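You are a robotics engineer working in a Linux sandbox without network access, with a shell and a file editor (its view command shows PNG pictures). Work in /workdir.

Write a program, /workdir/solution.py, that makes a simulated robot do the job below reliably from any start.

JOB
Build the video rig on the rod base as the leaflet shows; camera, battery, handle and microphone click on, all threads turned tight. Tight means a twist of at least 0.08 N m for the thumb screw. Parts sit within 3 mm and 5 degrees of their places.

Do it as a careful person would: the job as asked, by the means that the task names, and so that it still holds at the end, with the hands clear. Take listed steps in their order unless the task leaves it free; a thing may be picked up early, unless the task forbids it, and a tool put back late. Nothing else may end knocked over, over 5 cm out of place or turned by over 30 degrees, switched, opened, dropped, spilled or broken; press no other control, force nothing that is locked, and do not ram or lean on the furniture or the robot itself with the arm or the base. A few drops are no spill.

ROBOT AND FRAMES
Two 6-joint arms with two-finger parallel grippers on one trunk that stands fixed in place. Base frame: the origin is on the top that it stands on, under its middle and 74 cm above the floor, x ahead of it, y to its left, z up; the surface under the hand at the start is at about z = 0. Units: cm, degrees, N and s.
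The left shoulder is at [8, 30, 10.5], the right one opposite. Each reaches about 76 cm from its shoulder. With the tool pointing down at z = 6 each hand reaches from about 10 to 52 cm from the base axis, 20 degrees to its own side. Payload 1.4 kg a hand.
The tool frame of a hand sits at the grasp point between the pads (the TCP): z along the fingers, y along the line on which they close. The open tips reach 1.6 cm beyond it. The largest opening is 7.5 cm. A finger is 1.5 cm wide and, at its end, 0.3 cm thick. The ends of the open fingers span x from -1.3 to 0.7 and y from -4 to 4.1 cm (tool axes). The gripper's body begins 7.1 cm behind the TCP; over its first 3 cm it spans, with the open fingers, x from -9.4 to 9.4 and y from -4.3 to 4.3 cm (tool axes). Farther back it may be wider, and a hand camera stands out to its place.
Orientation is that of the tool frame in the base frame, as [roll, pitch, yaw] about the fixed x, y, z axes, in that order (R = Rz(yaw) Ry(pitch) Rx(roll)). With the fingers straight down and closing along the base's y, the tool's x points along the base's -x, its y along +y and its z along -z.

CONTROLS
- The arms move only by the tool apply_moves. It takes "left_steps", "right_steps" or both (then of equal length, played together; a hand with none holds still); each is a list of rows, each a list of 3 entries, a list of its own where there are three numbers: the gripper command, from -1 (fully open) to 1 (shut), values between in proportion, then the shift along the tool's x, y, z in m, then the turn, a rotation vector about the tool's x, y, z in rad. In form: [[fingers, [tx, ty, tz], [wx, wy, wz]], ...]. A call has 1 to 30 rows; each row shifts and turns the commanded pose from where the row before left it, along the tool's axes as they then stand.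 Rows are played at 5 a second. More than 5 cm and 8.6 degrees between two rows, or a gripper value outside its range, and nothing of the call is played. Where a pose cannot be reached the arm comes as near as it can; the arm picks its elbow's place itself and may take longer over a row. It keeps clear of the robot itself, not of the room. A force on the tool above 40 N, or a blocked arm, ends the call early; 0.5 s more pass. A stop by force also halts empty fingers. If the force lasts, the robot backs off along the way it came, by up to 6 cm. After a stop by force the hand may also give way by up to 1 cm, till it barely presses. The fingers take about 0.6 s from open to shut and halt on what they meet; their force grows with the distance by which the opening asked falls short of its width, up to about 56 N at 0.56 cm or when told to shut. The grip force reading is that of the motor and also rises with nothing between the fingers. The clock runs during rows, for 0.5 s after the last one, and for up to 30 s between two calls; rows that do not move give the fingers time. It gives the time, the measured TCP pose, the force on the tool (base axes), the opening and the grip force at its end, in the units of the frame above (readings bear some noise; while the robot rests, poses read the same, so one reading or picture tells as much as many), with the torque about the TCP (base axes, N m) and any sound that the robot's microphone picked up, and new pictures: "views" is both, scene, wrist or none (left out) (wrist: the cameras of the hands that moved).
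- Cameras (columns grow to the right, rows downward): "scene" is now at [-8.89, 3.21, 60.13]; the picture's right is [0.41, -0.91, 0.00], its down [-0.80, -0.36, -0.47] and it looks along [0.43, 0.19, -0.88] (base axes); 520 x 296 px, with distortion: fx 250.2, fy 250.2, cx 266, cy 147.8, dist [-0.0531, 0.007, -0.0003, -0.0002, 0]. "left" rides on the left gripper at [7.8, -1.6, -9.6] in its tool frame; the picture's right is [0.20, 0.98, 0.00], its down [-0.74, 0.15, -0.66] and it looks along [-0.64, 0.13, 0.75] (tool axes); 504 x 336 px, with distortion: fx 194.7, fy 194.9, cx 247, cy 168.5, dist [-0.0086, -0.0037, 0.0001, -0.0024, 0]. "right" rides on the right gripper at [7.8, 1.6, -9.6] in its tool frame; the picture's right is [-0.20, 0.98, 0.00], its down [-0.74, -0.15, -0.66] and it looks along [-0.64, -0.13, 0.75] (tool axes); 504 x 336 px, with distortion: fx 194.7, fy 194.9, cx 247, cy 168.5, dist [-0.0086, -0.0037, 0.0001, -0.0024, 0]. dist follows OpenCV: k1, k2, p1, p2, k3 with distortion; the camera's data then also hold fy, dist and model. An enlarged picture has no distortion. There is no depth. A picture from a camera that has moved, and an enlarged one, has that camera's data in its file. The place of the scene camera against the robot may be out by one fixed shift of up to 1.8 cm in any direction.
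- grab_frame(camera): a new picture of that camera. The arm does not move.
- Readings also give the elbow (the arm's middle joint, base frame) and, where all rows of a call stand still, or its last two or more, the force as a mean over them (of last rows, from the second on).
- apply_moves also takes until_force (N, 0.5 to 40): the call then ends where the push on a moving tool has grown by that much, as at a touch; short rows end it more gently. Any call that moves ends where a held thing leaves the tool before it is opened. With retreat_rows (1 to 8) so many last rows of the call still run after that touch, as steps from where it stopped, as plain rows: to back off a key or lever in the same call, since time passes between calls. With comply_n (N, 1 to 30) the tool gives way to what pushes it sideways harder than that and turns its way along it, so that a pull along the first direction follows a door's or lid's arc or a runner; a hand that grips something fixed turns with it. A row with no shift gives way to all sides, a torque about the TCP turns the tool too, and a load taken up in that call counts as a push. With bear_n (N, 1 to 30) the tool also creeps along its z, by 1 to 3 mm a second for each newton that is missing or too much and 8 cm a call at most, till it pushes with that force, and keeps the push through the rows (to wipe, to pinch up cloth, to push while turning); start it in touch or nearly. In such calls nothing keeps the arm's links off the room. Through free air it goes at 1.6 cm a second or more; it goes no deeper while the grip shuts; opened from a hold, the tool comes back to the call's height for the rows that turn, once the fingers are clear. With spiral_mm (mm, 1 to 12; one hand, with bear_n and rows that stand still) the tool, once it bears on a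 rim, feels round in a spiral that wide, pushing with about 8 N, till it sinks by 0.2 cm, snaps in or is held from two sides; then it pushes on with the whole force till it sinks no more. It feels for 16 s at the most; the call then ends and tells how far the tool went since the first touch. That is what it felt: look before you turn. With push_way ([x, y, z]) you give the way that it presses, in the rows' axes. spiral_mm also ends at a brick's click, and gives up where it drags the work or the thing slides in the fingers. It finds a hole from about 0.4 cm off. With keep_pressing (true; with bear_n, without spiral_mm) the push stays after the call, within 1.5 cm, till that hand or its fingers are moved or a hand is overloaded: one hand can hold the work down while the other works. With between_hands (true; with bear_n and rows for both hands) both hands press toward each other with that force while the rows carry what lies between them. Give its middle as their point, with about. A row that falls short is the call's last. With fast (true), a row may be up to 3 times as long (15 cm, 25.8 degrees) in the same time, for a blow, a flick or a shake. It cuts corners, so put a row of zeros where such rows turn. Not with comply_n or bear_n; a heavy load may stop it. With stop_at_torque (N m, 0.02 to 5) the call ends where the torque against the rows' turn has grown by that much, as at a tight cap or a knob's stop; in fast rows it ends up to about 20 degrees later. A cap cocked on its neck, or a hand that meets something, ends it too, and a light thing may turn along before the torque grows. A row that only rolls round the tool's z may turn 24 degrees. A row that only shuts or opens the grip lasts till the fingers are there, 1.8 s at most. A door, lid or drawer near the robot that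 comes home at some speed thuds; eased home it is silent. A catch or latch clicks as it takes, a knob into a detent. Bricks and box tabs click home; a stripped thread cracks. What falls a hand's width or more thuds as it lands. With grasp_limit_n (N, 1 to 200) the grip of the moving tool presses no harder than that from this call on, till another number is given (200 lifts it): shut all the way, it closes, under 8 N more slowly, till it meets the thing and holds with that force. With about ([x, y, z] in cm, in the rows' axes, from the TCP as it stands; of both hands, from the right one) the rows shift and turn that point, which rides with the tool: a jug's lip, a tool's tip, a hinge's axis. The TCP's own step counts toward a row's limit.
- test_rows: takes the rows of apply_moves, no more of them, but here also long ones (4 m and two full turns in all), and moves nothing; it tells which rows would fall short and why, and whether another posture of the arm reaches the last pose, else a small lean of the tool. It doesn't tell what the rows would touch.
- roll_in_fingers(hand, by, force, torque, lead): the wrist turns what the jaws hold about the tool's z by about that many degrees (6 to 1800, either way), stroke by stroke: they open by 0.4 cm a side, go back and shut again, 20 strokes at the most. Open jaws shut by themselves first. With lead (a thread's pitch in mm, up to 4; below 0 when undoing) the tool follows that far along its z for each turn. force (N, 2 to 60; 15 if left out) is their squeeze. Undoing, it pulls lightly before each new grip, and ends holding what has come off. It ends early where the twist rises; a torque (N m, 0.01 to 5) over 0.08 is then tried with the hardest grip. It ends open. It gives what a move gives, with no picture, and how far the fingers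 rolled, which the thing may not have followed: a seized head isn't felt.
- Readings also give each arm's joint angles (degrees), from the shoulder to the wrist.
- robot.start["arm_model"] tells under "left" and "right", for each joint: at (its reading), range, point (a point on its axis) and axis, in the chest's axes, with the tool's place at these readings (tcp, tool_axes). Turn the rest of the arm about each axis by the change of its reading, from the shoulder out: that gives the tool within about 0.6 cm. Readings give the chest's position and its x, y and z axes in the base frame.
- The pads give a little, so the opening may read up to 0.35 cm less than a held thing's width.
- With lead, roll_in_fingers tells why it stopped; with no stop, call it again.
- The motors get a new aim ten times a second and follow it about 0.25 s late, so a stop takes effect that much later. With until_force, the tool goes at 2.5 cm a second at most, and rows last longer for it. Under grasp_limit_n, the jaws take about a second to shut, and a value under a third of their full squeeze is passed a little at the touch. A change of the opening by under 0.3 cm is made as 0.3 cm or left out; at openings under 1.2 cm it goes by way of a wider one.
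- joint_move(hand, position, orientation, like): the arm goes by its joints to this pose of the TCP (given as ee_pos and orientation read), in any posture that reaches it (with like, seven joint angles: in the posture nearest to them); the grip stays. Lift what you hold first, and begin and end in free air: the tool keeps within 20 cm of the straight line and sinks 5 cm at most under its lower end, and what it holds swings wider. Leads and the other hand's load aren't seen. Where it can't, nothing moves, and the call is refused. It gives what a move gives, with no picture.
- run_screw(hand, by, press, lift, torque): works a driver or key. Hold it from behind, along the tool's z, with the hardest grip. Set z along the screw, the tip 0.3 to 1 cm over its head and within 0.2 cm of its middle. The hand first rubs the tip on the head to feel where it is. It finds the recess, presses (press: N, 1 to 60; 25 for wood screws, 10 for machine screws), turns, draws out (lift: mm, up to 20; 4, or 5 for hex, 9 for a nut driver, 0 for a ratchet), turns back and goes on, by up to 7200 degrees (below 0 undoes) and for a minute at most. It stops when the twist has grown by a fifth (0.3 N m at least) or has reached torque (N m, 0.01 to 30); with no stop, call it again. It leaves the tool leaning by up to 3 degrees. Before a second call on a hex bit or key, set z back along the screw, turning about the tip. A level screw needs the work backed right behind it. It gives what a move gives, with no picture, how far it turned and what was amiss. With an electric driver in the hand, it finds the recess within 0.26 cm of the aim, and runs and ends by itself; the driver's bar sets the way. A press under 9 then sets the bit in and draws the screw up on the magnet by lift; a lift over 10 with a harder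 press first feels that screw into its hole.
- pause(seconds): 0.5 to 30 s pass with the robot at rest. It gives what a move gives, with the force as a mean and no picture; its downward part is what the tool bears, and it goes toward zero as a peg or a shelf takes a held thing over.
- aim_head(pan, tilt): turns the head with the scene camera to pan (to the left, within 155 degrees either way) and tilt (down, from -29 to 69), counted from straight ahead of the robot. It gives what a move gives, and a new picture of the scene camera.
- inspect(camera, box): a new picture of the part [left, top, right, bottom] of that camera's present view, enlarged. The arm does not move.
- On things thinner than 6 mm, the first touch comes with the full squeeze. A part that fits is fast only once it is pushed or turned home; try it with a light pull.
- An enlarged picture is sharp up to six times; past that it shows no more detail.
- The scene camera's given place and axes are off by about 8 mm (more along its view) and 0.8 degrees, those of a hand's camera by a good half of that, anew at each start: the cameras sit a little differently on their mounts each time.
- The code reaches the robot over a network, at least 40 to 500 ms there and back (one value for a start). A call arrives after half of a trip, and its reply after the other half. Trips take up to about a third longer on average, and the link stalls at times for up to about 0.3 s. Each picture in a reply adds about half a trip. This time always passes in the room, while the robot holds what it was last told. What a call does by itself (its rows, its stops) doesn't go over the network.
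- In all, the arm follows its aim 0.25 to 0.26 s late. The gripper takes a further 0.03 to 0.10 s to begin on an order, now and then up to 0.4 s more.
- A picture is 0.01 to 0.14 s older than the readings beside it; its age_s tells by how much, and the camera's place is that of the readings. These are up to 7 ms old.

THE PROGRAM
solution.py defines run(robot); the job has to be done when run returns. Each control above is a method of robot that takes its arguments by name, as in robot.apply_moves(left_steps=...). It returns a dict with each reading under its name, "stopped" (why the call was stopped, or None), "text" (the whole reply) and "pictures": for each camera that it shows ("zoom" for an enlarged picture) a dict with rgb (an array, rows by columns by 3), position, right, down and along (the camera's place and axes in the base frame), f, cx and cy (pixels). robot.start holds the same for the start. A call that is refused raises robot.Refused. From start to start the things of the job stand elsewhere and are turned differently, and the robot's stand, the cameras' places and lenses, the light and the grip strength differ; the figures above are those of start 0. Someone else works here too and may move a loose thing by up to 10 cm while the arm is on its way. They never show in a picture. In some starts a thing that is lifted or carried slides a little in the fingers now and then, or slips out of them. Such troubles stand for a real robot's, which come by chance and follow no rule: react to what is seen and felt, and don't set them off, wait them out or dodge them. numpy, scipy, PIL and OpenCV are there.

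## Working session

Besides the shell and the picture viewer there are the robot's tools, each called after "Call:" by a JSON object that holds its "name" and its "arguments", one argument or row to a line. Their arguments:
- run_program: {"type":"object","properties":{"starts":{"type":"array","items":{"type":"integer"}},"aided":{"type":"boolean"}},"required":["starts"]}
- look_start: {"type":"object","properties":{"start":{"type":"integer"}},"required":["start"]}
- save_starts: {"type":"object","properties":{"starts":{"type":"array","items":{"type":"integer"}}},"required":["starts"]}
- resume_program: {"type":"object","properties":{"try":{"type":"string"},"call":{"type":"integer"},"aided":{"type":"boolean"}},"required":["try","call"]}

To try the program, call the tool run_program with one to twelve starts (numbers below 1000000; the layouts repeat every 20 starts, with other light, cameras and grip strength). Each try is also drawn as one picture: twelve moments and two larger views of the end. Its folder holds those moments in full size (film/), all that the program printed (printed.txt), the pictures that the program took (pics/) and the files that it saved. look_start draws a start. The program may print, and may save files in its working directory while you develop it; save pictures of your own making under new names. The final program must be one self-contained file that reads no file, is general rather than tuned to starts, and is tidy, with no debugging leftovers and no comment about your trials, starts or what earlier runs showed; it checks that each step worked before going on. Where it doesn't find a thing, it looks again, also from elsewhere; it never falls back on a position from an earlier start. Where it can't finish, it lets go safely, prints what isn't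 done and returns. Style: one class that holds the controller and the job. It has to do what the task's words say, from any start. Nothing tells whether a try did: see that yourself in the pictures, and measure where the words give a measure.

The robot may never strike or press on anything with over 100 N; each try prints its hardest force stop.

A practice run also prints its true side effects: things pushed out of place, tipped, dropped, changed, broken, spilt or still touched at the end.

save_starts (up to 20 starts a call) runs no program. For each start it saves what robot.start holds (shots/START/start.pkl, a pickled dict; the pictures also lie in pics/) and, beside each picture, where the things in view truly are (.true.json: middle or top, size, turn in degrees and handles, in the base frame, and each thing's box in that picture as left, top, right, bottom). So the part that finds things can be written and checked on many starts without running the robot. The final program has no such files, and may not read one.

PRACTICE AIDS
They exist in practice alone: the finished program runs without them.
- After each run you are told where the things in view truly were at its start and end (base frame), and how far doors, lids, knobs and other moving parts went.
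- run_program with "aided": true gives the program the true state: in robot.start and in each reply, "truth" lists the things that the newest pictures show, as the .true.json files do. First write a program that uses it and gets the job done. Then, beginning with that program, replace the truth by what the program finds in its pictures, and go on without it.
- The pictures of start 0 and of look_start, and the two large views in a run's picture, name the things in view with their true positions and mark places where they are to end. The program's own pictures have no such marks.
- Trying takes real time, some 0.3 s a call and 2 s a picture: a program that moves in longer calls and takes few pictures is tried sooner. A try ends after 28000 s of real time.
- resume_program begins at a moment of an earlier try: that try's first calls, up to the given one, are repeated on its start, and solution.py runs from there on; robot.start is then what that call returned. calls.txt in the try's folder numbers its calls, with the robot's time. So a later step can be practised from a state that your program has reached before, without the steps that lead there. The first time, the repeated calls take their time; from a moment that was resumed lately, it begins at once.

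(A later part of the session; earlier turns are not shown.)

```bash
cd /workdir; cat src/b_arm.py src/c_parts.py
```

```text
# ---------------------------------------------------------------- the robot's build

HANDS = ("left", "right")
SIDE = {"left": 1, "right": -1}
UPPER_ARM, FOREARM, WRIST_LINK, FOREARM_BEND = 26.4, 25.23, 7.4, np.radians(13.77)
FOREARM_ARCH = np.array([[0], [1.3], [1.2], [0.95], [0.7], [0.47], [0.24]])
WRIST_TO_TCP = np.array([4.4, 0, 16.6])
LOWER = np.radians([-143, -83, 24, -83, -83, -113])
UPPER = np.radians([143, 113, 168, 83, 83, 113])
FRICTION_LAG = np.radians([0.28, 0.25, 0.25, 0.22, 0.2, 0.15])
BACKLASH = np.radians([0.13, 0, 0, 0, 0, 0])
SAG_PER_NEWTON_METRE = np.radians([0, 0.06, 0.06, 0.4, 0.45, 0])
YIELD_PER_NEWTON_METRE = 1 / np.array([80, 80, 80, 10, 10, 10]) + SAG_PER_NEWTON_METRE
LINK_WEIGHTS = np.array([12.8, 9.8, 4.4, 3.9, 5.4])
GIVE = spread(0.06, 0.12)
WIDEST = 7.5

# Sections of a finger: z, then x of its back and front, then y of its inner and outer face.
FINGER = np.array([(1.6, -0.24, 0.59, 0, 0.21), (0.3, -1.46, 0.77, -0.03, 0.38), (-1.2, -2.72, 0.76, 0.04, 0.63),
                   (-4, -5, 0.81, 0.16, 1.74), (-5.5, -10, 0.8, 0.3, 2.4)])


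def parked(hand):
    return np.radians([120 * SIDE[hand], 25, 65, 55, 0, 0])


def raised(joints):
    """The same swing and roll with the hand held high."""
    return joints * [1, 0, 0, 0, 0, 1] + np.radians([0, 10, 70, 65, 0, 0])


def skeleton(hand, joints):
    """A point on each joint's axis, the axes, and the tool's pose, in the robot's base frame."""
    swing, shoulder, elbow, pitch, yaw, roll = np.moveaxis(joints, -1, 0)
    plane = turn(2, swing)
    points = [np.broadcast_to([6, 30 * SIDE[hand], 10.5], plane.shape[:-1])]
    points.append(points[0] + 2 * plane[..., 0])
    for length, slope in ((UPPER_ARM, shoulder), (FOREARM, shoulder + elbow - FOREARM_BEND),
                          (WRIST_LINK, shoulder + elbow + pitch)):
        link = plane @ turn(1, slope)
        points.append(points[-1] + length * link[..., 2])
    axes = link @ turn(0, yaw) @ turn(2, roll)
    directions = [plane[..., 2]] + 3 * [plane[..., 1]] + [link[..., 0], axes[..., 2]]
    return np.stack(points + points[-1:], -2), np.stack(directions, -2), frame(points[-1] + axes @ WRIST_TO_TCP, axes)


def solve_arm(hand, tool):
    """Joint angles for tool poses in the robot's base frame."""
    axes = tool[..., :3, :3]
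    wrist = tool[..., :3, 3] - axes @ WRIST_TO_TCP - [6, 30 * SIDE[hand], 10.5]
    swing = np.arctan2(wrist[..., 1], wrist[..., 0])
    rest = turn(2, -swing) @ axes
    slope = (np.arctan2(rest[..., 0, 2], rest[..., 2, 2]) + 0.5) % (2 * np.pi) - 0.5
    out = np.hypot(wrist[..., 0], wrist[..., 1]) - 2 - WRIST_LINK * np.sin(slope)
    up = wrist[..., 2] - WRIST_LINK * np.cos(slope)
    bend = np.arccos(np.clip((out ** 2 + up ** 2 - UPPER_ARM ** 2 - FOREARM ** 2) / (2 * UPPER_ARM * FOREARM), -1, 1))
    shoulder = np.arctan2(out, up) - np.arctan2(FOREARM * np.sin(bend), UPPER_ARM + FOREARM * np.cos(bend))
    elbow = bend + FOREARM_BEND
    return np.stack([swing, shoulder, elbow, slope - shoulder - elbow, -np.arcsin(np.clip(rest[..., 1, 2], -1, 1)),
                     np.arctan2(rest[..., 1, 0], rest[..., 1, 1])], -1)


def leeway(joints):
    """Degrees left to the nearest joint limit, or till the wrist comes too near the axis of the swing."""
    slopes = np.cumsum(joints[..., 1:4], -1) - [0, FOREARM_BEND, 0]
    out = np.sin(slopes) @ [UPPER_ARM, FOREARM, WRIST_LINK]
    return np.minimum(np.degrees(np.minimum(joints - LOWER, UPPER - joints).min(-1)), 2 * (out - 9))


def sag(hand, joints):
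    """How far the links hang below the motors' readings under their own weight."""
    points, directions, tool = skeleton(hand, joints)
    middles = np.concatenate([(points[..., 1:4, :] + points[..., 2:5, :]) / 2,
                              carry(tool, np.array([(-4.4, 0, -11.6), (-3.4, 0, -6.6)]))], -2)
    levers = middles[..., None, :, :] - points[..., None, :]
    torques = np.sum(np.cross(levers, -Z) * directions[..., None, :], -1) * np.triu(np.ones((6, 5)), -1)
    return torques @ LINK_WEIGHTS / 100 * SAG_PER_NEWTON_METRE


def lags_for(hand, joints, point, force):
    """How far beyond a posture the motors must aim to push with a force at a point of the tool."""
    points, directions, tool = skeleton(hand, joints)
    levers = carry(tool, point[None]) - points
    return np.cross(directions, levers) @ force / 100 * YIELD_PER_NEWTON_METRE


def shortest_way(nodes, free):
    """A chain of postures from the first node to the second; its legs are checked only as they are needed."""
    lengths = np.linalg.norm((nodes[:, None] - nodes) * [1, 1, 0.8, 0.5, 0.5, 0.3], axis=2) + 0.1
    near = lengths <= np.sort(lengths)[:, :12].max(1)
    costs, checked = lengths.copy(), set()
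    for attempt in range(300):
        if attempt == 25:
            costs *= near | near.T
        before = dijkstra(costs, indices=1, return_predecessors=True)[1]
        path = [0]
        while before[path[-1]] >= 0:
            path.append(before[path[-1]])
        if path[-1] != 1:
            break
        for a, b in sorted(set(zip(path, path[1:])) - checked):
            if not free(np.linspace(nodes[a], nodes[b], int(40 * lengths[a, b]))).all():
                costs[a, b] = costs[b, a] = 0
                break
            checked.add((a, b))
        else:
            return nodes[path]
    return None


def fingers_shape(opening):
    """The two fingers as the hand's camera sees them: outlines only."""
    sections = [corners(row[1:3], row[3:] + opening / 2, row[0]) for row in FINGER[:4]]
    solids = [solid(np.vstack(pair) * [1, side, 1], "dark") for side in (1, -1) for pair in zip(sections, sections[1:])]
    for part in solids:
        part.edges = [edge[:4] + (False, 0.0) for edge in part.edges if edge[0][2] != edge[1][2] or edge[0][2] > 1.5]
    return shape(solids, 0.1)


def gripper_balls():
    """Balls that fill the shut gripper: middle, radius, and the shift along y for each cm of opening."""
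    balls = []
    for z in (1.47, 1.1, 0.65, 0.1, -0.6, -1.4, -2.3, -3.3, -4.5, -5.7):
        back, front, inner, outer = (np.interp(-z, -FINGER[:, 0], FINGER[:, k]) for k in range(1, 5))
        radius = (outer - inner) / 2 + 0.02
        back -= np.interp(z, (-4.5, -3.3, 1.5), (0.6, 0.8, 0.0))
        for x in np.linspace(back + radius, front - radius, int((front - back) / (0.35 + 1.3 * radius)) + 2):
            balls += [(x, side * (inner + radius), z, radius, side / 2) for side in (1, -1)]
    balls += [(x, y, -7.1, 1.6, 0) for x in (-8.2, -5.6, -3, -0.4) for y in (-3.1, 0, 3.1)]
    balls += [(-4.4, 0, z, 3.4, 0) for z in (-10.5, -13.5, -16.6)]
    return np.array(balls + [(0.5, 0, -11, 1.4, 0), (3, 0, -11, 1.4, 0), (5.5, 0, -11, 1.6, 0)])


GRIPPER = gripper_balls()


def hand_balls(hand, opening):
    """Middles and radii of the balls of a hand with its camera, in the tool's frame."""
    middles = GRIPPER[:, :3] + np.multiply.outer(opening, GRIPPER[:, 4])[..., None] * Y
    lens = np.broadcast_to([8.3, -1.7 * SIDE[hand], -10.3], middles.shape[:-2] + (1, 3))
    return np.concatenate([middles, lens], -2), np.r_[GRIPPER[:, 3], 2.1]


def arm_balls(hand, joints):
    """Middles and radii of the balls of an arm, from the shoulder out, and the tool's pose."""
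    points, directions, tool = skeleton(hand, joints)
    links = [points[..., k, None, :] + np.outer(shares, np.ones(3)) * np.diff(points, axis=-2)[..., k, None, :]
             for k, shares in ((1, np.arange(7) / 7), (2, np.arange(7) / 7), (3, (0, 0.5)))]
    links[1] = links[1] + np.cross(links[1][..., 1:2, :] - links[1][..., :1, :], directions[..., 2:3, :]) * FOREARM_ARCH
    motor = points[..., 4:5, :] - np.array([[4.5], [7.3]]) * directions[..., 4:5, :]
    radii = np.r_[5.5, [4.3] * 6, 5.2, 4.5, [3.4] * 5, 4.2, 4.0, 3.9, 3.9]
    return np.concatenate(links + [motor], -2), radii, tool


def stand_shape():
    """The post of the head and the feet of the arms."""
    solids = [drum(2, [(0, 6), (70, 6)], "dark", (-2, 0, 0))]
    for side in (1, -1):
        solids += [box((1.5, 10.5), both(10.5, 30 * side), (0, 2.2), "dark"),
                   drum(2, [(0, 5.5), (7, 5.5)], "dark", (6, 30 * side, 0))]
    return shape(solids, 5)


# ---------------------------------------------------------------- the rig

# The world's frame lies on the table under the middle of the rod base, with y toward the rig's front.
# Each part is modelled the way it stands on the finished rig.
BOARD = ((-10, 20.85), (-35.42, 48.42), (0, 0.8))
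SCREW_BLOCKS = [(13, 1, 2.13), (13, 6.5, 2.13)]
MICROPHONE_BLOCK = (16, -10.5, 1.5)

# Where parts can stand in their holders.
SEATS = {"green": [frame((13, 15.2, 1.1))], "orange": [frame((13, 20.8, 1.1))],
         "screw": [frame((x, y, top + 0.34)) for x, y, top in SCREW_BLOCKS],
         "microphone": [frame(MICROPHONE_BLOCK, turn(2, yaw)) for yaw in (0, np.pi)]}
SEAT_DEPTHS = {"green": 1.9, "orange": 1.9, "screw": 1.0, "microphone": 0.6}

# Each part and its kind, in the order in which they are told apart best.
PARTS = {"green filter": "green", "orange filter": "orange", "camera": "camera", "hood": "hood", "battery": "battery",
         "handle": "handle", "lens support": "support", "microphone": "microphone", "rod 1": "rod", "rod 2": "rod",
         "thumb screw 1": "screw", "thumb screw 2": "screw"}
EITHER_WAY = turn(2, [0, np.pi])
RESTING, SEATED = ((0.3, 0.3, 0.1), (6, 6, 7)), ((0.12, 0.12, 0.1), 1.0)


def floor_height(spots, rim=0.3):
    (near, far), (right, left), (_, top) = BOARD
    return top * ((np.abs(spots[..., 0] - (near + far) / 2) < (far - near) / 2 + rim)
                  & (np.abs(spots[..., 1] - (left + right) / 2) < (left - right) / 2 + rim))


def window(xs, y, zs):
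    return corners(xs, y, zs)[[0, 1, 3, 2]]


def walls(floor):
    """The edges round the floor of a recess, each of which shows where its wall does."""
    return [(np.array([a + 0.5 * unit(b - a), b - 0.5 * unit(b - a)]), unit(floor.mean(0) - (a + b) / 2))
            for a, b in zip(floor, np.roll(floor, -1, 0))]


def base_solids():
    rings = []
    for half, ys in ((1.75, (-1.25, 5.25)), (1.85, (-7.65, -4.55))):
        rings += [(rectangle(both(half), ys, 4.8), Z)] + walls(rectangle(both(half), ys, 4.25))
    for x in (-3, 3):
        rings += [(circle((x, 7.4, 4.8), 0.26, 2, 12), Z), (circle((x, 9, 3), 0.78, 1), Y)]
    return [box(both(4.6), both(9), (0.8, 4.8), "dark", 0, rings), box(both(5.8), (-8.5, 8), (0.8, 1.15), "dark", 0.15)]


def holder_solids():
    x, y, top = MICROPHONE_BLOCK
    solids = [box((8.8, 17.2), (13, 23), (0.8, 2.93), "dark", 0.1),
              box(both(1.6, x), both(2, y), (0.8, top), "dark", 0.08, [(rectangle(both(0.85, x), both(0.9, y), top), Z)])]
    solids += [box(both(1.2, x), both(1.2, y), (0.8, top), "dark", 0.08, [(circle((x, y, top), 0.34, 2, 12), Z)])
               for x, y, top in SCREW_BLOCKS]
    return solids + [box((2.77, 10), both(0.39, y), (0.8, 1.9), "dark", 0.15) for y in (33, 43)]


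def bench_shapes(fixtures):
    """The board with what is fixed on it, to be seen, and the fixtures alone, to be kept clear of."""
    return shape(fixtures + [box(*BOARD, "board")]), shape(fixtures, 5)


def keep_out_shape():
    """The room around the leaflet and the leads."""
    leaflet = np.vstack([corners((25.5, 50), (-20, 34), (0, 1)), corners((40, 50), (-20, 34), 28)])
    return shape([solid(leaflet, "white"), box((-8, 30), (-50, -38.5), (0, 1.2), "white"),
                  box((-8, 30), (52.5, 61), (0, 1.2), "white")], 5)


def pinches(middle, closing, width, cost=0.0, depths=(0.9, 0.1)):
    """Grasps across a width from all round: the tool's poses in the part's frame, widths and costs."""
    first = unit(np.cross(closing, Y if abs(closing[1]) < 0.9 else X))
    out = []
    for angle, flip, depth in itertools.product(np.radians(np.arange(0, 360, 7.5)), (1, -1), depths):
        ahead = np.cos(angle) * first + np.sin(angle) * np.cross(closing, first)
        axes = np.c_[np.cross(flip * closing, ahead), flip * closing, ahead]
        out.append((frame(np.array(middle) - depth * ahead, axes), width, cost + 0.5 * depth + 4 * max(0, depth - 1)))
    return out


def round_pinches(middle, width, cost=0.0, depths=(0.9,)):
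    """Grasps across a barrel that lies along y, coming at it from the side."""
    every = [grasp for angle in np.radians(np.arange(0, 180, 15))
             for grasp in pinches(middle, turn(1, angle) @ X, width, cost, depths)]
    return [grasp for grasp in every if np.isclose(abs(grasp[0][1, 2]), np.sin(np.radians([0, 15, 30, 45]))).any()]


def kind_of_part(solids, key, rests, falls, grasps, spins=np.eye(3)[None], unsteady=0.0, clearance=1.1, axis=None,
                 faintest=0.5):
    """A kind of part: its shape, the solid to look for, the ways it lies, its grasps and its symmetry."""
    model = shape(solids)
    poses, widths, costs = (np.array(column) for column in zip(*grasps))

    def clear(which, tests):
        for aside, back, wider in tests:
            middles, radii = hand_balls("left", widths[which] + wider)
            points = carry(poses[which] @ frame((aside, 0, -back)), middles)
            room = gaps(model, points.reshape(-1, 3), np.tile(radii, len(points)), 0.1)
            which = which[room.reshape(len(points), -1).min(1) > 0]
        return which
    free = clear(np.arange(len(poses)), [(0, back, 0.3) for back in (0, 1, 2.5)])
    costs = costs + 3 * ~np.isin(np.arange(len(poses)), clear(free, [(aside, -0.05, 0.18) for aside in (0.1, -0.1)]))
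    return SimpleNamespace(model=model, key=key, rests=rests, falls=falls, grasps=poses[free], widths=widths[free],
                           costs=costs[free], unsteady=unsteady, opening=lambda width: np.minimum(width + clearance, WIDEST),
                           spins=frame(axes=spins), axis=axis, faintest=faintest,
                           hull=np.vstack([thinned(model.skin, 50).at, model.points[ConvexHull(model.points).vertices][::2]]))


def looseness(kind, pose, shift, degrees):
    """Covariance of a part's pose; a turn that changes nothing is left out."""
    kept = np.ones(6) if kind.axis is None else 1 - np.eye(6)[3 + kind.axis]
    return about_middle(kind.model, pose, shift, degrees) * np.outer(kept, kept)


def rod_kind():
    solids = [drum(1, [(-7, 0.63), (-6.88, 0.75), (6.88, 0.75), (7, 0.63)], "steel")]
    grasps = [grasp for y, cost in ((0, 0.3), (1.5, 0), (-1.5, 0), (3, 0.5), (-3, 0.5))
              for grasp in pinches((0, y, 0), X, 1.5, cost, (1.0, 1.2))]
    spins = np.vstack([turn(1, angle) @ EITHER_WAY for angle in np.radians((0, 15, -15, 30, -30))])
    return kind_of_part(solids, 0, [-Z], [], [grasp for grasp in grasps if grasp[0][2, 2] < -0.5], spins, axis=1, faintest=0.35)


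def screw_kind():
    solids = [drum(2, [(0.23, 0.9), (0.29, 0.96), (1.34, 0.96), (1.4, 0.9)], "red"),
              drum(2, [(-0.34, 0.48), (0.23, 0.48)], "red"), drum(2, [(-1.3, 0.23), (-0.34, 0.23)], "steel")]
    grasps = pinches((0, 0, 0.85), Y, 1.9, 0, (1.0, 1.25))
    grasps += [grasp for grasp in pinches((0, 0, -1.12), Y, 0.46, 0.5, (1.1, 1.25)) if abs(grasp[0][2, 2]) < 0.4]
    return kind_of_part(solids, 0, [X], [unit(X - 0.42 * Z), Z], grasps, turn(2, np.radians(np.arange(0, 360, 15))), axis=2)


def support_kind():
    rings = [(circle((x, 0.9 * y, 1.3), 0.79, 1), y * Y) for x in (-3, 3) for y in (-1, 1)]
    solids = [box(both(4.3), both(0.9), (0, 2.6), "red", 0.12, rings), box(both(1.38), both(0.59), (2.4, 4), "black", 0.15)]
    grasps = pinches((0, 0, 1.7), Y, 1.8, 0, (0.7, 1.1)) + pinches((0, 0, 3.3), X, 2.76, 2, (1.0,))
    return kind_of_part(solids, 0, [-Z], [Y, X], grasps, EITHER_WAY)


def hood_kind():
    bores = [(circle((x, 0, 1.3), 0.8, 1), -Y) for x in (-3, 3)]
    slots = [(rectangle(both(3.62), both(0.39, y), 9.85), Z) for y in (0.87, 2.67)]
    flare = np.vstack([corners(both(4.08), 3.53, (2.63, 9.7)), corners(both(5.34), 6.34, (2.24, 10.41))])
    solids = [box(both(4.3), (0, 4.2), (0, 2.6), "dark", 0.05, bores),
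              box(both(4.08), (0, 3.53), (2.6, 9.85), "black", 0, slots + [(window(both(2.85), 0, (3.6, 9.07)), -Y)]),
              solid(flare, "black")]
    grasps = [grasp for grasp in pinches((0, 3.17, 9.9), Y, 6.34, 0, (0.1,)) if grasp[0][2, 2] < -0.6]
    return kind_of_part(solids, 1, [-Z], [-Y, Y, X, -X], grasps)


def filter_kind(colour):
    rings = [(window(both(2.93), 0.3 * y, (0.68, 6.32)), y * Y) for y in (-1, 1)] + walls(window(both(2.93), 0, (0.68, 6.32)))
    plate = np.vstack([corners(both(3.5), both(0.3), (0.2, 7.03)), corners(both(3.3), both(0.1), 0)])
    solids = [box(both(1.6), both(0.3), (6.8, 9.4), colour, 0.03), solid(plate, colour, 0, rings)]
    grasps = pinches((0, 0, 8.5), Y, 0.6, 0, (0.6,)) + pinches((0, 0, 8.5), X, 3.2, 1, (0.6,))
    return kind_of_part(solids, 0, [Y], [], [grasp for grasp in grasps if grasp[0][2, 2] < 0.1], EITHER_WAY, 0, 0.7)


def camera_kind():
    vents = [(window(2.8, both(0.115, y), (4.8, 6)), X) for y in np.arange(-2.935, -0.9, 0.5)]
    solids = [box(both(2.8), both(3.6), (0, 6.6), "white", 0.5, vents)]
    solids += [drum(1, [(a, 2.4), (b, 2.4)], colour, (0, 0, 3.35))
               for a, b, colour in ((3.6, 9.98, "black"), (9.98, 10.57, "orange"), (10.57, 11.3, "black"))]
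    solids += [foot(1.72, (-2.02, 4.4), 0, "dark"), box(both(2.08), (-3.61, -3.5), (2, 5.77), "dark"),
               box(both(1.58), both(2.2), (6.6, 7.18), "dark", 0.08, [(rectangle(both(0.96), both(1.68), 7.18), Z)])]
    grasps = [grasp for y, cost in ((4.9, 1.5), (6, 2.2), (7.3, 3.5), (8.6, 6)) for grasp in round_pinches((0, y, 3.35), 4.8, cost)]
    return kind_of_part(solids, 1, [-X, -Z], [X], grasps + pinches((0, 2.2, 4.2), X, 5.6, 0, (0.1,)))


def battery_kind():
    solids = [box(both(2.6), both(2), (0, 7), "blue", 0.4), foot(1.8, both(1.52), 0, "dark", 0.6, 0.25)]
    grasps = [grasp for z, cost in ((3.5, 0), (5.3, 0.3)) for closing, width in ((X, 5.2), (Y, 4))
              for grasp in pinches((0, 0, z), closing, width, cost)]
    return kind_of_part(solids, 0, [X, Y, -Z], [Z], grasps, EITHER_WAY)


def handle_kind():
    solids = [box(both(1.19), both(4.8), (2.8, 4.8), "brown", 0.6), box(both(1.3), both(2), (0, 0.41), "dark", 0.08),
              box(both(0.76), both(0.91), (0.3, 2.9), "dark", 0.15), foot(0.9, both(1.6), 0, "dark", 0.6, 0.25),
              box(both(1.18), both(1.28), (4.75, 5.4), "dark", 0.08, [(rectangle(both(0.85), both(0.87), 5.4), Z)])]
    grasps = pinches((0, 0, 3.8), X, 2.38)
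    for y in (-3, 3):
        grasps += pinches((0, y, 3.8), Z, 2, 1.5, (0.9, 0.4)) + pinches((0, y, 3.8), X, 2.38, 1, (0.6,))
    return kind_of_part(solids, 0, [X, -Z], [Z], grasps, EITHER_WAY, 2.0)


def microphone_kind():
    axis = (0, 0, 2.47)
    solids = [drum(1, [(-5.26, 0.98), (0.09, 0.98)], "black", axis),
              drum(1, [(0.09, 0.98), (0.43, 1.35), (3.47, 1.35), (3.97, 0.84)], "foam", axis),
              box(both(0.6), both(1.1), (0.39, 1.48), "red", 0.15), box(both(1.02), both(1.11), (0, 0.36), "dark", 0.08),
              foot(0.81, both(0.87), 0, "dark", 0.6, 0.23)]
    grasps = [grasp for y, width, cost in ((-1.2, 1.96, 0), (-2.1, 1.96, 0.3), (-3.1, 1.96, 0.7), (-4.1, 1.96, 1.5), (2.2, 2.7, 2))
              for grasp in round_pinches((0, y, 2.47), width, cost, (0.9, 1.2))]
    return kind_of_part(solids, 1, [X, -X], [-Z, Z], grasps)


# The leaflet's steps in order: the part's kind, what carries it, its place on that, and the way it comes in from.
STEPS = {
    "far rod": ("rod", "base", (3, 10.5, 3), 5.5 * Y),
    "near rod": ("rod", "base", (-3, 10.5, 3), 5.5 * Y),
    "far thumb screw": ("screw", "base", (3, 7.4, 5.2), 0.9 * Z),
    "near thumb screw": ("screw", "base", (-3, 7.4, 5.2), 0.9 * Z),
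    "lens support": ("support", "base", (0, 11.4, 1.7), 7.0 * Y),
    "camera": ("camera", "base", (0, 0.8, 4.8), 0.6 * Z),
    "hood": ("hood", "base", (0, 13.7, 1.7), 3.8 * Y),
    "green filter": ("green", "hood", (0, 0.87, 2.85), 7.0 * Z),
    "orange filter": ("orange", "hood", (0, 2.67, 2.85), 7.0 * Z),
    "battery": ("battery", "base", (0, -6.1, 4.8), 0.6 * Z),
    "handle": ("handle", "camera", (0, 0, 7.18), 0.6 * Z),
    "microphone": ("microphone", "handle", (0, 0, 5.4), 0.6 * Z),
}

# Where the fingertips press a part that clicks on, and how far apart they stand for that.
PRESS_POINTS = {"camera": ((0, 0.8, 7.18), 0.0), "battery": ((0, 0, 7), 0.0), "handle": ((0, 0, 5.4), 0.0),
                "microphone": ((0, -0.55, 3.35), 0.9)}
FINGERTIP = np.array([0.17, 0, 1.6])


def kinds_of_parts():
    return {"rod": rod_kind(), "screw": screw_kind(), "support": support_kind(), "camera": camera_kind(),
            "hood": hood_kind(), "green": filter_kind("green"), "orange": filter_kind("orange"),
            "battery": battery_kind(), "handle": handle_kind(), "microphone": microphone_kind()}


APPROACH, REGRASP, HANDOVER = 4.0, 4.0, 0.5


def make_place(pose, out=Z, depth=0.0, **more):
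    """Where a part may be put: the way out of there, how deep it sits, and how steeply the tool must point down."""
    plain = dict(final=False, cost=0.0, steepness=0.5, lean=0, carrier="bench", offset=pose, step=None)
    return SimpleNamespace(pose=pose, out=out, depth=depth, way=(depth + 1.5) * out, **{**plain, **more})


def place_costs(place):
    return np.where(place.room > 0.02, place.reach + 0.2 / place.room.clip(0.02, 0.5) - 0.4, np.inf)


def room_between(giver, giving, taking, openings):
    """The room between two open hands on one part, also as they back away from it."""
    (first, radii), (second, _) = map(hand_balls, (giver, HANDS[giver == "left"]), openings)
    radii, least = 1.1 * radii, np.inf
    for first_back, second_back in ((0, 0), (1.5, 0), (0, 1.5)):
        between = cdist(carry(giving, first - first_back * Z), carry(taking, second - second_back * Z))
        least = min(least, (between - radii - radii[:, None]).min())
        if least < 0:
            break
    return least


def room_between_arms(hands, postures):
    """The least room between each arm and the other arm with its hand, over some postures of both."""
    arms, wholes = [], []
    for hand, joints in zip(hands, postures):
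        (links, link_radii, tools), (middles, radii) = arm_balls(hand, joints), hand_balls(hand, WIDEST)
        arms.append((links.reshape(-1, 3), np.tile(link_radii, len(joints))))
        wholes.append((np.concatenate([links, carry(tools, middles)], 1).reshape(-1, 3), np.tile(np.r_[link_radii, radii], len(joints))))
    return min((cdist(arm[0], whole[0]) - arm[1][:, None] - whole[1]).min() for arm, whole in zip(arms, wholes[::-1]))
```

```bash
cd /workdir; cat src/d_belief.py
```

```text
# ---------------------------------------------------------------- the controller

class RigBuilder:
    """Keeps one joint estimate of the arms, cameras and parts, and builds the rig with it."""

    def __init__(self, robot):
        self.robot = robot
        self.rng = np.random.default_rng(0)
        self.kinds = kinds_of_parts()
        self.stand, self.keep_out = stand_shape(), keep_out_shape()
        self.bench, self.furniture = bench_shapes(base_solids() + holder_solids())
        self.building_room = shape([box(both(7), (-12, 27), (0, 20), "white")], 5)
        self.slots, self.parents, self.values, self.cov = {}, {}, {}, np.zeros((0, 0))
        self.parts, self.placed, self.mishaps, self.board, self.motors = {}, {}, {}, {}, {}
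        self.lenses = dict(robot.start["pictures"])
        self.lag = {hand: np.zeros(6) for hand in HANDS}
        self.grip = {hand: -1.0 for hand in HANDS}
        self.entered, self.fastened, self.doing = {}, set(), (None, None)
        self.margin, self.headroom = 4.0, 0.0
        self.note(robot.start)
        self.add("stand", "bench", np.eye(4), spread([2, 2, 0.3], [0.8, 0.8, 2]))
        self.add("base", "bench", np.eye(4), np.zeros((6, 6)))
        for hand in HANDS:
            mount = inverse(self.tool_reading(hand)) @ make_view(self.lenses[hand]).given
            self.add(hand + " arm", "stand", np.zeros(6), np.radians(1.6) ** 2 * np.eye(6))
            self.add(hand, hand + " arm", np.eye(4), GIVE)
            self.add(hand + " camera", hand, mount, spread([0.3, 0.3, 0.7], 0.5))

    # ------------------------------------------------------------ the estimate

    def add(self, name, parent, value, cov):
        """Enter a pose on its parent, or an arm's joint offsets, in the estimate."""
        if name not in self.slots:
            self.slots[name] = slice(len(self.cov), len(self.cov) + 6)
            self.cov = np.pad(self.cov, (0, 6))
        slot = self.slots[name]
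        self.cov[slot] = self.cov[:, slot] = 0
        self.cov[slot, slot] = cov
        self.parents[name], self.values[name] = parent, value

    def locate(self, name):
        """A pose in the world, and the rates at which the estimate's errors twist it."""
        if name == "bench":
            return np.eye(4), np.zeros((6, len(self.cov)))
        pose, rates = self.locate(self.parents[name])
        step, own = self.values[name], np.eye(6)
        if step.ndim == 1:
            hand = name.split()[0]
            points, axes, step = skeleton(hand, self.joints(hand))
            own = np.vstack([(np.cross(axes, step[:3, 3] - points) @ step[:3, :3]).T, (axes @ step[:3, :3]).T])
        rates = adjoint(inverse(step)) @ rates
        rates[:, self.slots[name]] += own
        return pose @ step, rates

    def pose(self, name):
        return self.locate(name)[0]

    def relation(self, name, base):
        """One pose as seen from another, with its rates."""
        (pose, rates), (origin, origin_rates) = self.locate(name), self.locate(base)
        seen = inverse(origin) @ pose
        return seen, rates - adjoint(inverse(seen)) @ origin_rates

    def attach(self, name, parent):
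        """From now on the part rides on another parent."""
        change = np.eye(len(self.cov))
        self.values[name], change[self.slots[name]] = self.relation(name, parent)
        self.cov = change @ self.cov @ change.T
        self.parents[name] = parent

    def doubt(self, name, shift, degrees):
        """Allow for a part having moved by about so much."""
        slot = self.slots[name]
        self.cov[slot, slot] += looseness(self.parts[name], self.pose(name), shift, degrees)

    def absorb(self, rates, info, pull):
        """Take in a measurement of a twist, given in information form."""
        cross = self.cov @ rates.T
        gain = cross @ np.linalg.inv(np.eye(6) + info @ rates @ cross)
        change = gain @ pull
        self.cov -= gain @ info @ cross.T
        self.cov = (self.cov + self.cov.T) / 2
        for name, slot in self.slots.items():
            value = self.values[name]
            self.values[name] = value + change[slot] if value.ndim == 1 else value @ from_twist(change[slot])

    def ground(self, name):
        """Take in that a loose part neither floats nor sinks into what it lies on."""
        solids = self.model(name).solids
        points = np.vstack([part.points for part in solids])
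        rounding = np.concatenate([np.full(len(part.points), part.rounding) for part in solids])
        for highest in (0.4, -0.02, -0.02, -0.02):
            pose, rates = self.locate(name)
            at = carry(pose, points)
            room = at[:, 2] - rounding - floor_height(at, -0.4)
            propped = min(gaps(model, carry(inverse(place), at), rounding, 0.3).min() for model, place in self.obstacles([name]))
            if room.min() > highest or room.min() < -0.6 or propped < min(room.min(), 0.3):
                break
            rise = np.r_[pose[2, :3], np.cross(points[room.argmin()], pose[2, :3])]
            self.absorb(rates, np.outer(rise, rise) / 0.03 ** 2, -rise * room.min() / 0.03 ** 2)

    def note(self, reply):
        """Take in the readings of a reply."""
        self.reply = reply
        if "snap" in str(reply.get("heard")):
            self.fastened.add(self.doing[0])
        for hand in HANDS:
            angles = np.radians(reply[hand + "_joint angles"])[[0, 1, 3, 4, 5, 6]] - [0, 0, 0, 0, np.pi / 2, 0]
            angles[[0, 4, 5]] *= -SIDE[hand]
            motors = (angles + solve_arm(hand, self.tool_reading(hand))) / 2
            if hand in self.slots:
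                kept, slot = np.exp(-np.linalg.norm(motors - self.motors[hand]) / 0.5), self.slots[hand]
                self.values[hand] = from_twist(kept * to_twist(self.values[hand]))
                self.cov[slot] *= kept
                self.cov[:, slot] *= kept
                self.cov[slot, slot] += (1 - kept ** 2) * GIVE
            self.motors[hand] = motors
        return reply

    def tool_reading(self, hand):
        axes = Rotation.from_euler("xyz", self.reply[hand + "_orientation"], degrees=True).as_matrix()
        return frame(self.reply[hand + "_ee_pos"], axes)

    def opening(self, hand):
        return self.reply[hand + "_grip_width"]

    def joints(self, hand):
        """The true angles of an arm's joints."""
        play = BACKLASH * np.clip(2 * self.lag[hand] / FRICTION_LAG, -1, 1)
        return self.motors[hand] + self.values[hand + " arm"] + sag(hand, self.motors[hand]) - play

    def joints_for(self, hand, tools, lean=0.0):
        """Joint angles for poses of the tool, which may lean outward by some degrees to reach them."""
        tools = inverse(self.values["stand"]) @ tools @ inverse(self.values[hand])
        joints, used = solve_arm(hand, tools), 0
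        for _ in range(5 * (lean > 0)):
            used = np.clip(used + 0.3 * (joints[..., 3] - UPPER[3] + 0.02), 0, np.radians(lean))
            plane = turn(2, joints[..., 0])
            axes = plane @ turn(1, -used) @ np.swapaxes(plane, -1, -2) @ tools[..., :3, :3]
            joints = solve_arm(hand, frame(tools[..., :3, 3], axes))
        return joints

    def model(self, name):
        if name in HANDS:
            return fingers_shape(self.opening(name))
        return self.bench if name == "bench" else self.parts[name].model

    def held(self, hand):
        return next((name for name in self.parts if self.parents[name] == hand), None)

    def loose(self):
        return [name for name in PARTS if name in self.parts and self.parents[name] not in HANDS and name not in self.entered]

    def surface_height(self, spots):
        """The height of the table, the board or the rod base under spots."""
        on_base = carry(inverse(self.pose("base")), np.c_[spots[:, :2], np.zeros(len(spots))])
        return np.where((np.abs(on_base[:, :2]) < (4.6, 9)).all(1), 4.8, floor_height(spots))

    def free_base(self):
        """From now on, allow for the rod base shifting on the board."""
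        self.bench, self.furniture = bench_shapes(holder_solids())
        self.parts["base"] = SimpleNamespace(model=shape(base_solids()), axis=None, faintest=0.3)

    # ------------------------------------------------------------ seeing

    def take(self, camera, points=None, zoom=6.0):
        """A picture of a camera, enlarged around points of the world if there are any."""
        if points is None:
            picture = self.robot.grab_frame(camera=camera)["pictures"][camera]
        else:
            lens = self.lenses[camera]
            size = np.array(np.shape(lens["rgb"])[1::-1])
            seen = carry(inverse(self.pose(camera + " camera")), points)
            rays = (seen[:, :2] / np.maximum(seen[:, 2:], 1)).clip(-1.5, 1.5)
            square = np.sum(rays ** 2, 1, keepdims=True)
            bent = rays * (1 + lens["dist"][0] * square + lens["dist"][1] * square ** 2)
            pixels = (lens["f"] * bent + [lens["cx"], lens["cy"]]).clip(0, size)
            half = size / 2 * np.clip(np.max(1.15 * np.ptp(pixels, axis=0) / size), 1 / zoom, 0.98)
            middle = np.clip((pixels.min(0) + pixels.max(0)) / 2, half + 1, size - half - 1)
            edges = [int(round(edge)) for edge in np.r_[middle - half, middle + half]]
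            picture = self.robot.inspect(camera=camera, box=edges)["pictures"]["zoom"]
        view = make_view(picture)
        view.camera, view.board = camera, self.board.get(camera)
        return view

    def balls(self, hand):
        """The balls of an arm and its hand in the world, as they stand now."""
        arm, arm_radii, _ = arm_balls(hand, self.joints(hand))
        middles, radii = hand_balls(hand, self.opening(hand))
        return np.vstack([carry(self.values["stand"], arm), carry(self.pose(hand), middles)]), np.r_[arm_radii, radii]

    def screen(self, camera, name):
        """A test for which points, in a camera's frame, lie behind the arms or behind other things."""
        eye = self.pose(camera + " camera")
        middles, radii = (np.concatenate(column) for column in zip(*map(self.balls, HANDS)))
        middles = carry(inverse(eye), middles)
        reach = np.linalg.norm(middles, axis=1)
        radii = radii + 0.05 + 0.004 * reach
        ahead = (reach > 6) & (name not in HANDS)
        middles, radii, reach = middles[ahead], radii[ahead], reach[ahead]
        others = [(self.model(other), inverse(self.pose(other)) @ eye) for other in ["bench", *self.parts] if other != name]

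        def blocked(points):
            rays, distance = unit(points), np.linalg.norm(points, axis=1)
            along = rays @ middles.T
            inside = radii ** 2 - reach ** 2 + along ** 2
            out = np.any((inside > 0) & (along > 0) & (along - np.sqrt(inside.clip(0)) < distance[:, None]), 1)
            for model, into in others:
                out |= hidden(model, into[:3, 3], carry(into, points - 0.25 * rays), None, 0.05)
            return out
        return blocked

    def match(self, view, name, least=0.6, tries=1, looser=0.0):
        """The best fit of a known thing to a picture, if it shows well enough."""
        seen, rates = self.relation(name, view.camera + " camera")
        model, blocked = self.model(name), self.screen(view.camera, name)
        cov = rates @ self.cov @ rates.T + about_middle(model, seen, 0.05, 0.3) + looser
        fits = [track(view, model, seen, cov, self.rng, blocked) for _ in range(tries)]
        fit = max((fit for fit in fits if fit), key=lambda fit: fit.support - fit.surprise, default=None)
        if fit is None or fit.count < 20 or fit.share < least or fit.surprise > 30:
            return None
        if name in self.parts and colour_match(view, model, fit.pose, blocked) < self.parts[name].faintest * least:
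            return None
        return fit

    def observe(self, view, name, least=0.6, tries=1, slips=()):
        """Take in where a picture shows a known thing, which may have slipped by some cm and degrees."""
        fit, looser = self.match(view, name, least, tries), 0.0
        for shift, degrees in slips:
            more = looseness(self.parts[name], self.pose(name), shift, degrees)
            other = self.match(view, name, 0.78, tries, more)
            if other and (fit is None or other.share > fit.share and other.support > fit.support + 15 + 0.05 * abs(fit.support)):
                fit, looser = other, more
        if fit is not None:
            if slips:
                self.cov[self.slots[name], self.slots[name]] += looser
            seen, rates = self.relation(name, view.camera + " camera")
            soften = np.linalg.inv(np.eye(6) + fit.info @ about_middle(self.model(name), seen, 0.02, 0.1))
            self.absorb(rates, soften @ fit.info, soften @ (fit.info @ fit.twist + fit.pull))
        return fit

    def observe_bench(self, view, slips=()):
        """Take in where a picture shows the board and the rod base."""
        self.observe(view, "bench")
        if "base" in self.parts:
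            self.doubt("base", (0.02, 0.02, 0.005), (0.02, 0.02, 0.1))
            self.observe(view, "base", slips=slips)

    def shows(self, camera, name):
        """The share of a part's near side that a camera can see."""
        seen, model = self.relation(name, camera + " camera")[0], self.model(name)
        points = carry(seen, facing(model, inverse(seen)[:3, 3]).at)
        view = SimpleNamespace(f=self.lenses[camera]["f"], size=np.array(np.shape(self.lenses[camera]["rgb"])[1::-1]))
        view.centre = view.size / 2
        return float(np.mean(in_picture(view, project(view, points)) & ~self.screen(camera, name)(points)))

    def outline_of(self, name, grow=0.0):
        points = carry(self.pose(name), self.model(name).points)
        return np.vstack([points + grow * way for way in (X, -X, Y, -Y)])

    def learn_board(self, view):
        """Take the board's colour in this camera as the reference for all other colours."""
        points = carry(inverse(self.pose(view.camera + " camera")), corners(np.arange(-9, 20), np.arange(-34, 48), 0.85))
        points = points[in_picture(view, project(view, points))]
        column, row = project(view, points[~self.screen(view.camera, None)(points)]).astype(int).T
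        view.board = self.board[view.camera] = np.median(view.image[row, column], 0)

    # ------------------------------------------------------------ finding things

    def aim_head(self, pan, tilt):
        before = self.lenses["scene"]
        self.lenses["scene"] = self.note(self.robot.aim_head(pan=pan, tilt=tilt))["pictures"]["scene"]
        view = make_view(self.lenses["scene"])
        error = inverse(make_view(before).given) @ self.values["scene camera"] if "scene camera" in self.slots else np.eye(4)
        self.add("scene camera", "stand", view.given @ error, spread(1.3, 0.9))
        view.camera = "scene"
        return view

    def tiles(self):
        """Two enlarged scene pictures that cover the work area."""
        return [self.take("scene", corners((-12, 22), both(19, y), 2), 2.0) for y in (-15, 29)]

    def find_bench(self):
        spots = corners(np.arange(14, 48, 0.6), np.arange(-48, 48, 0.6), 0)
        for pan, tilt in ((0, 55), (-20, 52), (20, 52)):
            view = self.aim_head(pan, tilt)
            pixels = project(view, carry(inverse(view.given), spots))
            column, row = pixels[in_picture(view, pixels)].astype(int).T
            colours = view.image[row, column]
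            warmth = np.log((colours[:, 1] + 20) / (colours[:, 2] + 20))
            view.board = np.median(colours[warmth > np.percentile(warmth, 60)], 0)
            fits = [track(view, self.bench, inverse(view.given) @ pose, spread(1.3, [1, 1, 2]), self.rng)
                    for _, pose in 2 * guesses(view, view.given, self.bench, 0, [-Z], spots[:, :2], lambda at: 0 * at[:, 0], 2)]
            fit = max((fit for fit in fits if fit), key=lambda fit: fit.support, default=None)
            if fit is None or fit.share < 0.45:
                continue
            found = view.given @ fit.pose
            self.values["stand"] = inverse(frame(found[:3, 3] * [1, 1, 0], turn(2, np.arctan2(found[1, 0], found[0, 0]))))
            self.values["scene camera"] = inverse(fit.pose @ self.values["stand"])
            views = self.tiles()
            if all([self.observe(tile, "bench", 0.45, 2) for tile in views]):
                self.learn_board(view)
                return
        raise RuntimeError("the rod base was not found")

    def mask_known(self, view):
        """Rule out the colours of what has been found already, where it lies in the picture."""
        view.colours = None
        maps, back = colour_maps(view), inverse(self.pose(view.camera + " camera"))
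        for hand in HANDS:
            middles, radii = self.balls(hand)
            for middle, radius in zip(carry(back, middles), radii):
                if middle[2] > 6:
                    for colour in LOOK_ALIKES[1]:
                        cv2.circle(maps[COLOURS.index(colour)], tuple(project(view, middle).astype(int).tolist()),
                                   int(view.f * radius / middle[2]), 0.1, -1)
        for model, pose in [(self.stand, self.values["stand"])] + self.obstacles()[2:]:
            seen = back @ pose
            for part in model.solids:
                points = carry(seen, part.points + part.rounding * np.sign(part.points - part.middle))
                if points[:, 2].min() > 2:
                    rim = cv2.convexHull(np.round(project(view, points)).astype(np.int32))
                    for colour in next(group for group in LOOK_ALIKES if part.colour in group):
                        cv2.fillConvexPoly(maps[COLOURS.index(colour)], rim, 0.1)

    def clashes(self, kind, pose):
        """Whether a part at this pose would lie inside something else."""
        points = carry(pose, kind.hull)
        return any(np.mean(gaps(model, carry(inverse(at), points), np.zeros(len(points)), 0.1) < -0.3) > 0.25
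                   for model, at in self.obstacles() if model is not self.keep_out or kind is not self.kinds["screw"])

    def identify(self, view, name, near, reach):
        """Look for a part within reach of a point of the world, and enter it if it is clearly there."""
        kind, eye = self.kinds[PARTS[name]], self.pose(view.camera + " camera")
        self.mask_known(view)
        steps = np.arange(-reach, reach + 0.1, 0.3)
        poses = [pose for _, pose in guesses(view, eye, kind.model, kind.key, kind.rests + kind.falls,
                                             corners(steps, steps, 0)[:, :2] + near[:2], self.surface_height, 10)
                 if not self.clashes(kind, pose)]
        poses = [(pose, RESTING, 1.0) for pose in poses]
        poses += [(seat, SEATED, 1.2) for seat in SEATS.get(PARTS[name], []) if np.linalg.norm(seat[:2, 3] - near[:2]) < reach + 2]
        blocked, best = self.screen(view.camera, name), (0, None, None)
        for pose, play, bonus in poses:
            fit = track(view, kind.model, inverse(eye) @ pose, looseness(kind, pose, *play), self.rng, blocked)
            if fit is not None and fit.count > 25 and fit.share > 0.74:
                colour = colour_match(view, kind.model, fit.pose, blocked)
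                if colour > kind.faintest and bonus * fit.support * colour ** 2 > best[0]:
                    best = bonus * fit.support * colour ** 2, eye @ fit.pose, play
        if best[1] is None:
            return False
        self.add(name, "bench", best[1], looseness(kind, best[1], *best[2]))
        self.parts[name] = kind
        self.observe(view, name)
        if best[2] is RESTING:
            self.ground(name)
        return True

    def search(self, views, names):
        """Look for parts all over some pictures, and check each likely place in an enlarged one."""
        spots = corners(np.arange(-26, 28, 0.4), np.arange(-48, 60, 0.4), 0)[:, :2]
        for name in names:
            kind, likely = self.kinds[PARTS[name]], []
            for view in views:
                view.board = self.board[view.camera]
                self.mask_known(view)
                eye, blocked = self.pose(view.camera + " camera"), self.screen(view.camera, name)
                likely += [(score, pose, view.camera) for score, pose in
                           guesses(view, eye, kind.model, kind.key, kind.rests + kind.falls, spots, self.surface_height, 6)
                           if not self.clashes(kind, pose)]
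                likely += [(0.9 * colour_match(view, kind.model, inverse(eye) @ seat, blocked) ** 2, seat, view.camera)
                           for seat in SEATS.get(PARTS[name], [])]
            tried = []
            for score, pose, camera in sorted(likely, key=lambda entry: -entry[0]):
                near = carry(pose, kind.model.solids[kind.key].middle[None])[0]
                if score < 0.1 or len(tried) == 5 or any(np.linalg.norm(near - other) < 2 for other in tried):
                    continue
                tried.append(near)
                zoom = self.take(camera, carry(pose, 1.3 * (kind.model.points - kind.model.middle) + kind.model.middle),
                                 6.0 if camera == "scene" else 3.0)
                if self.identify(zoom, name, near, min(3.0, 0.6 * kind.model.radius + 0.3)):
                    break

    def missing(self):
        return [name for name in PARTS if name not in self.parts]

    def forget(self, name):
        del self.parts[name]
        self.entered.pop(name, None)
```

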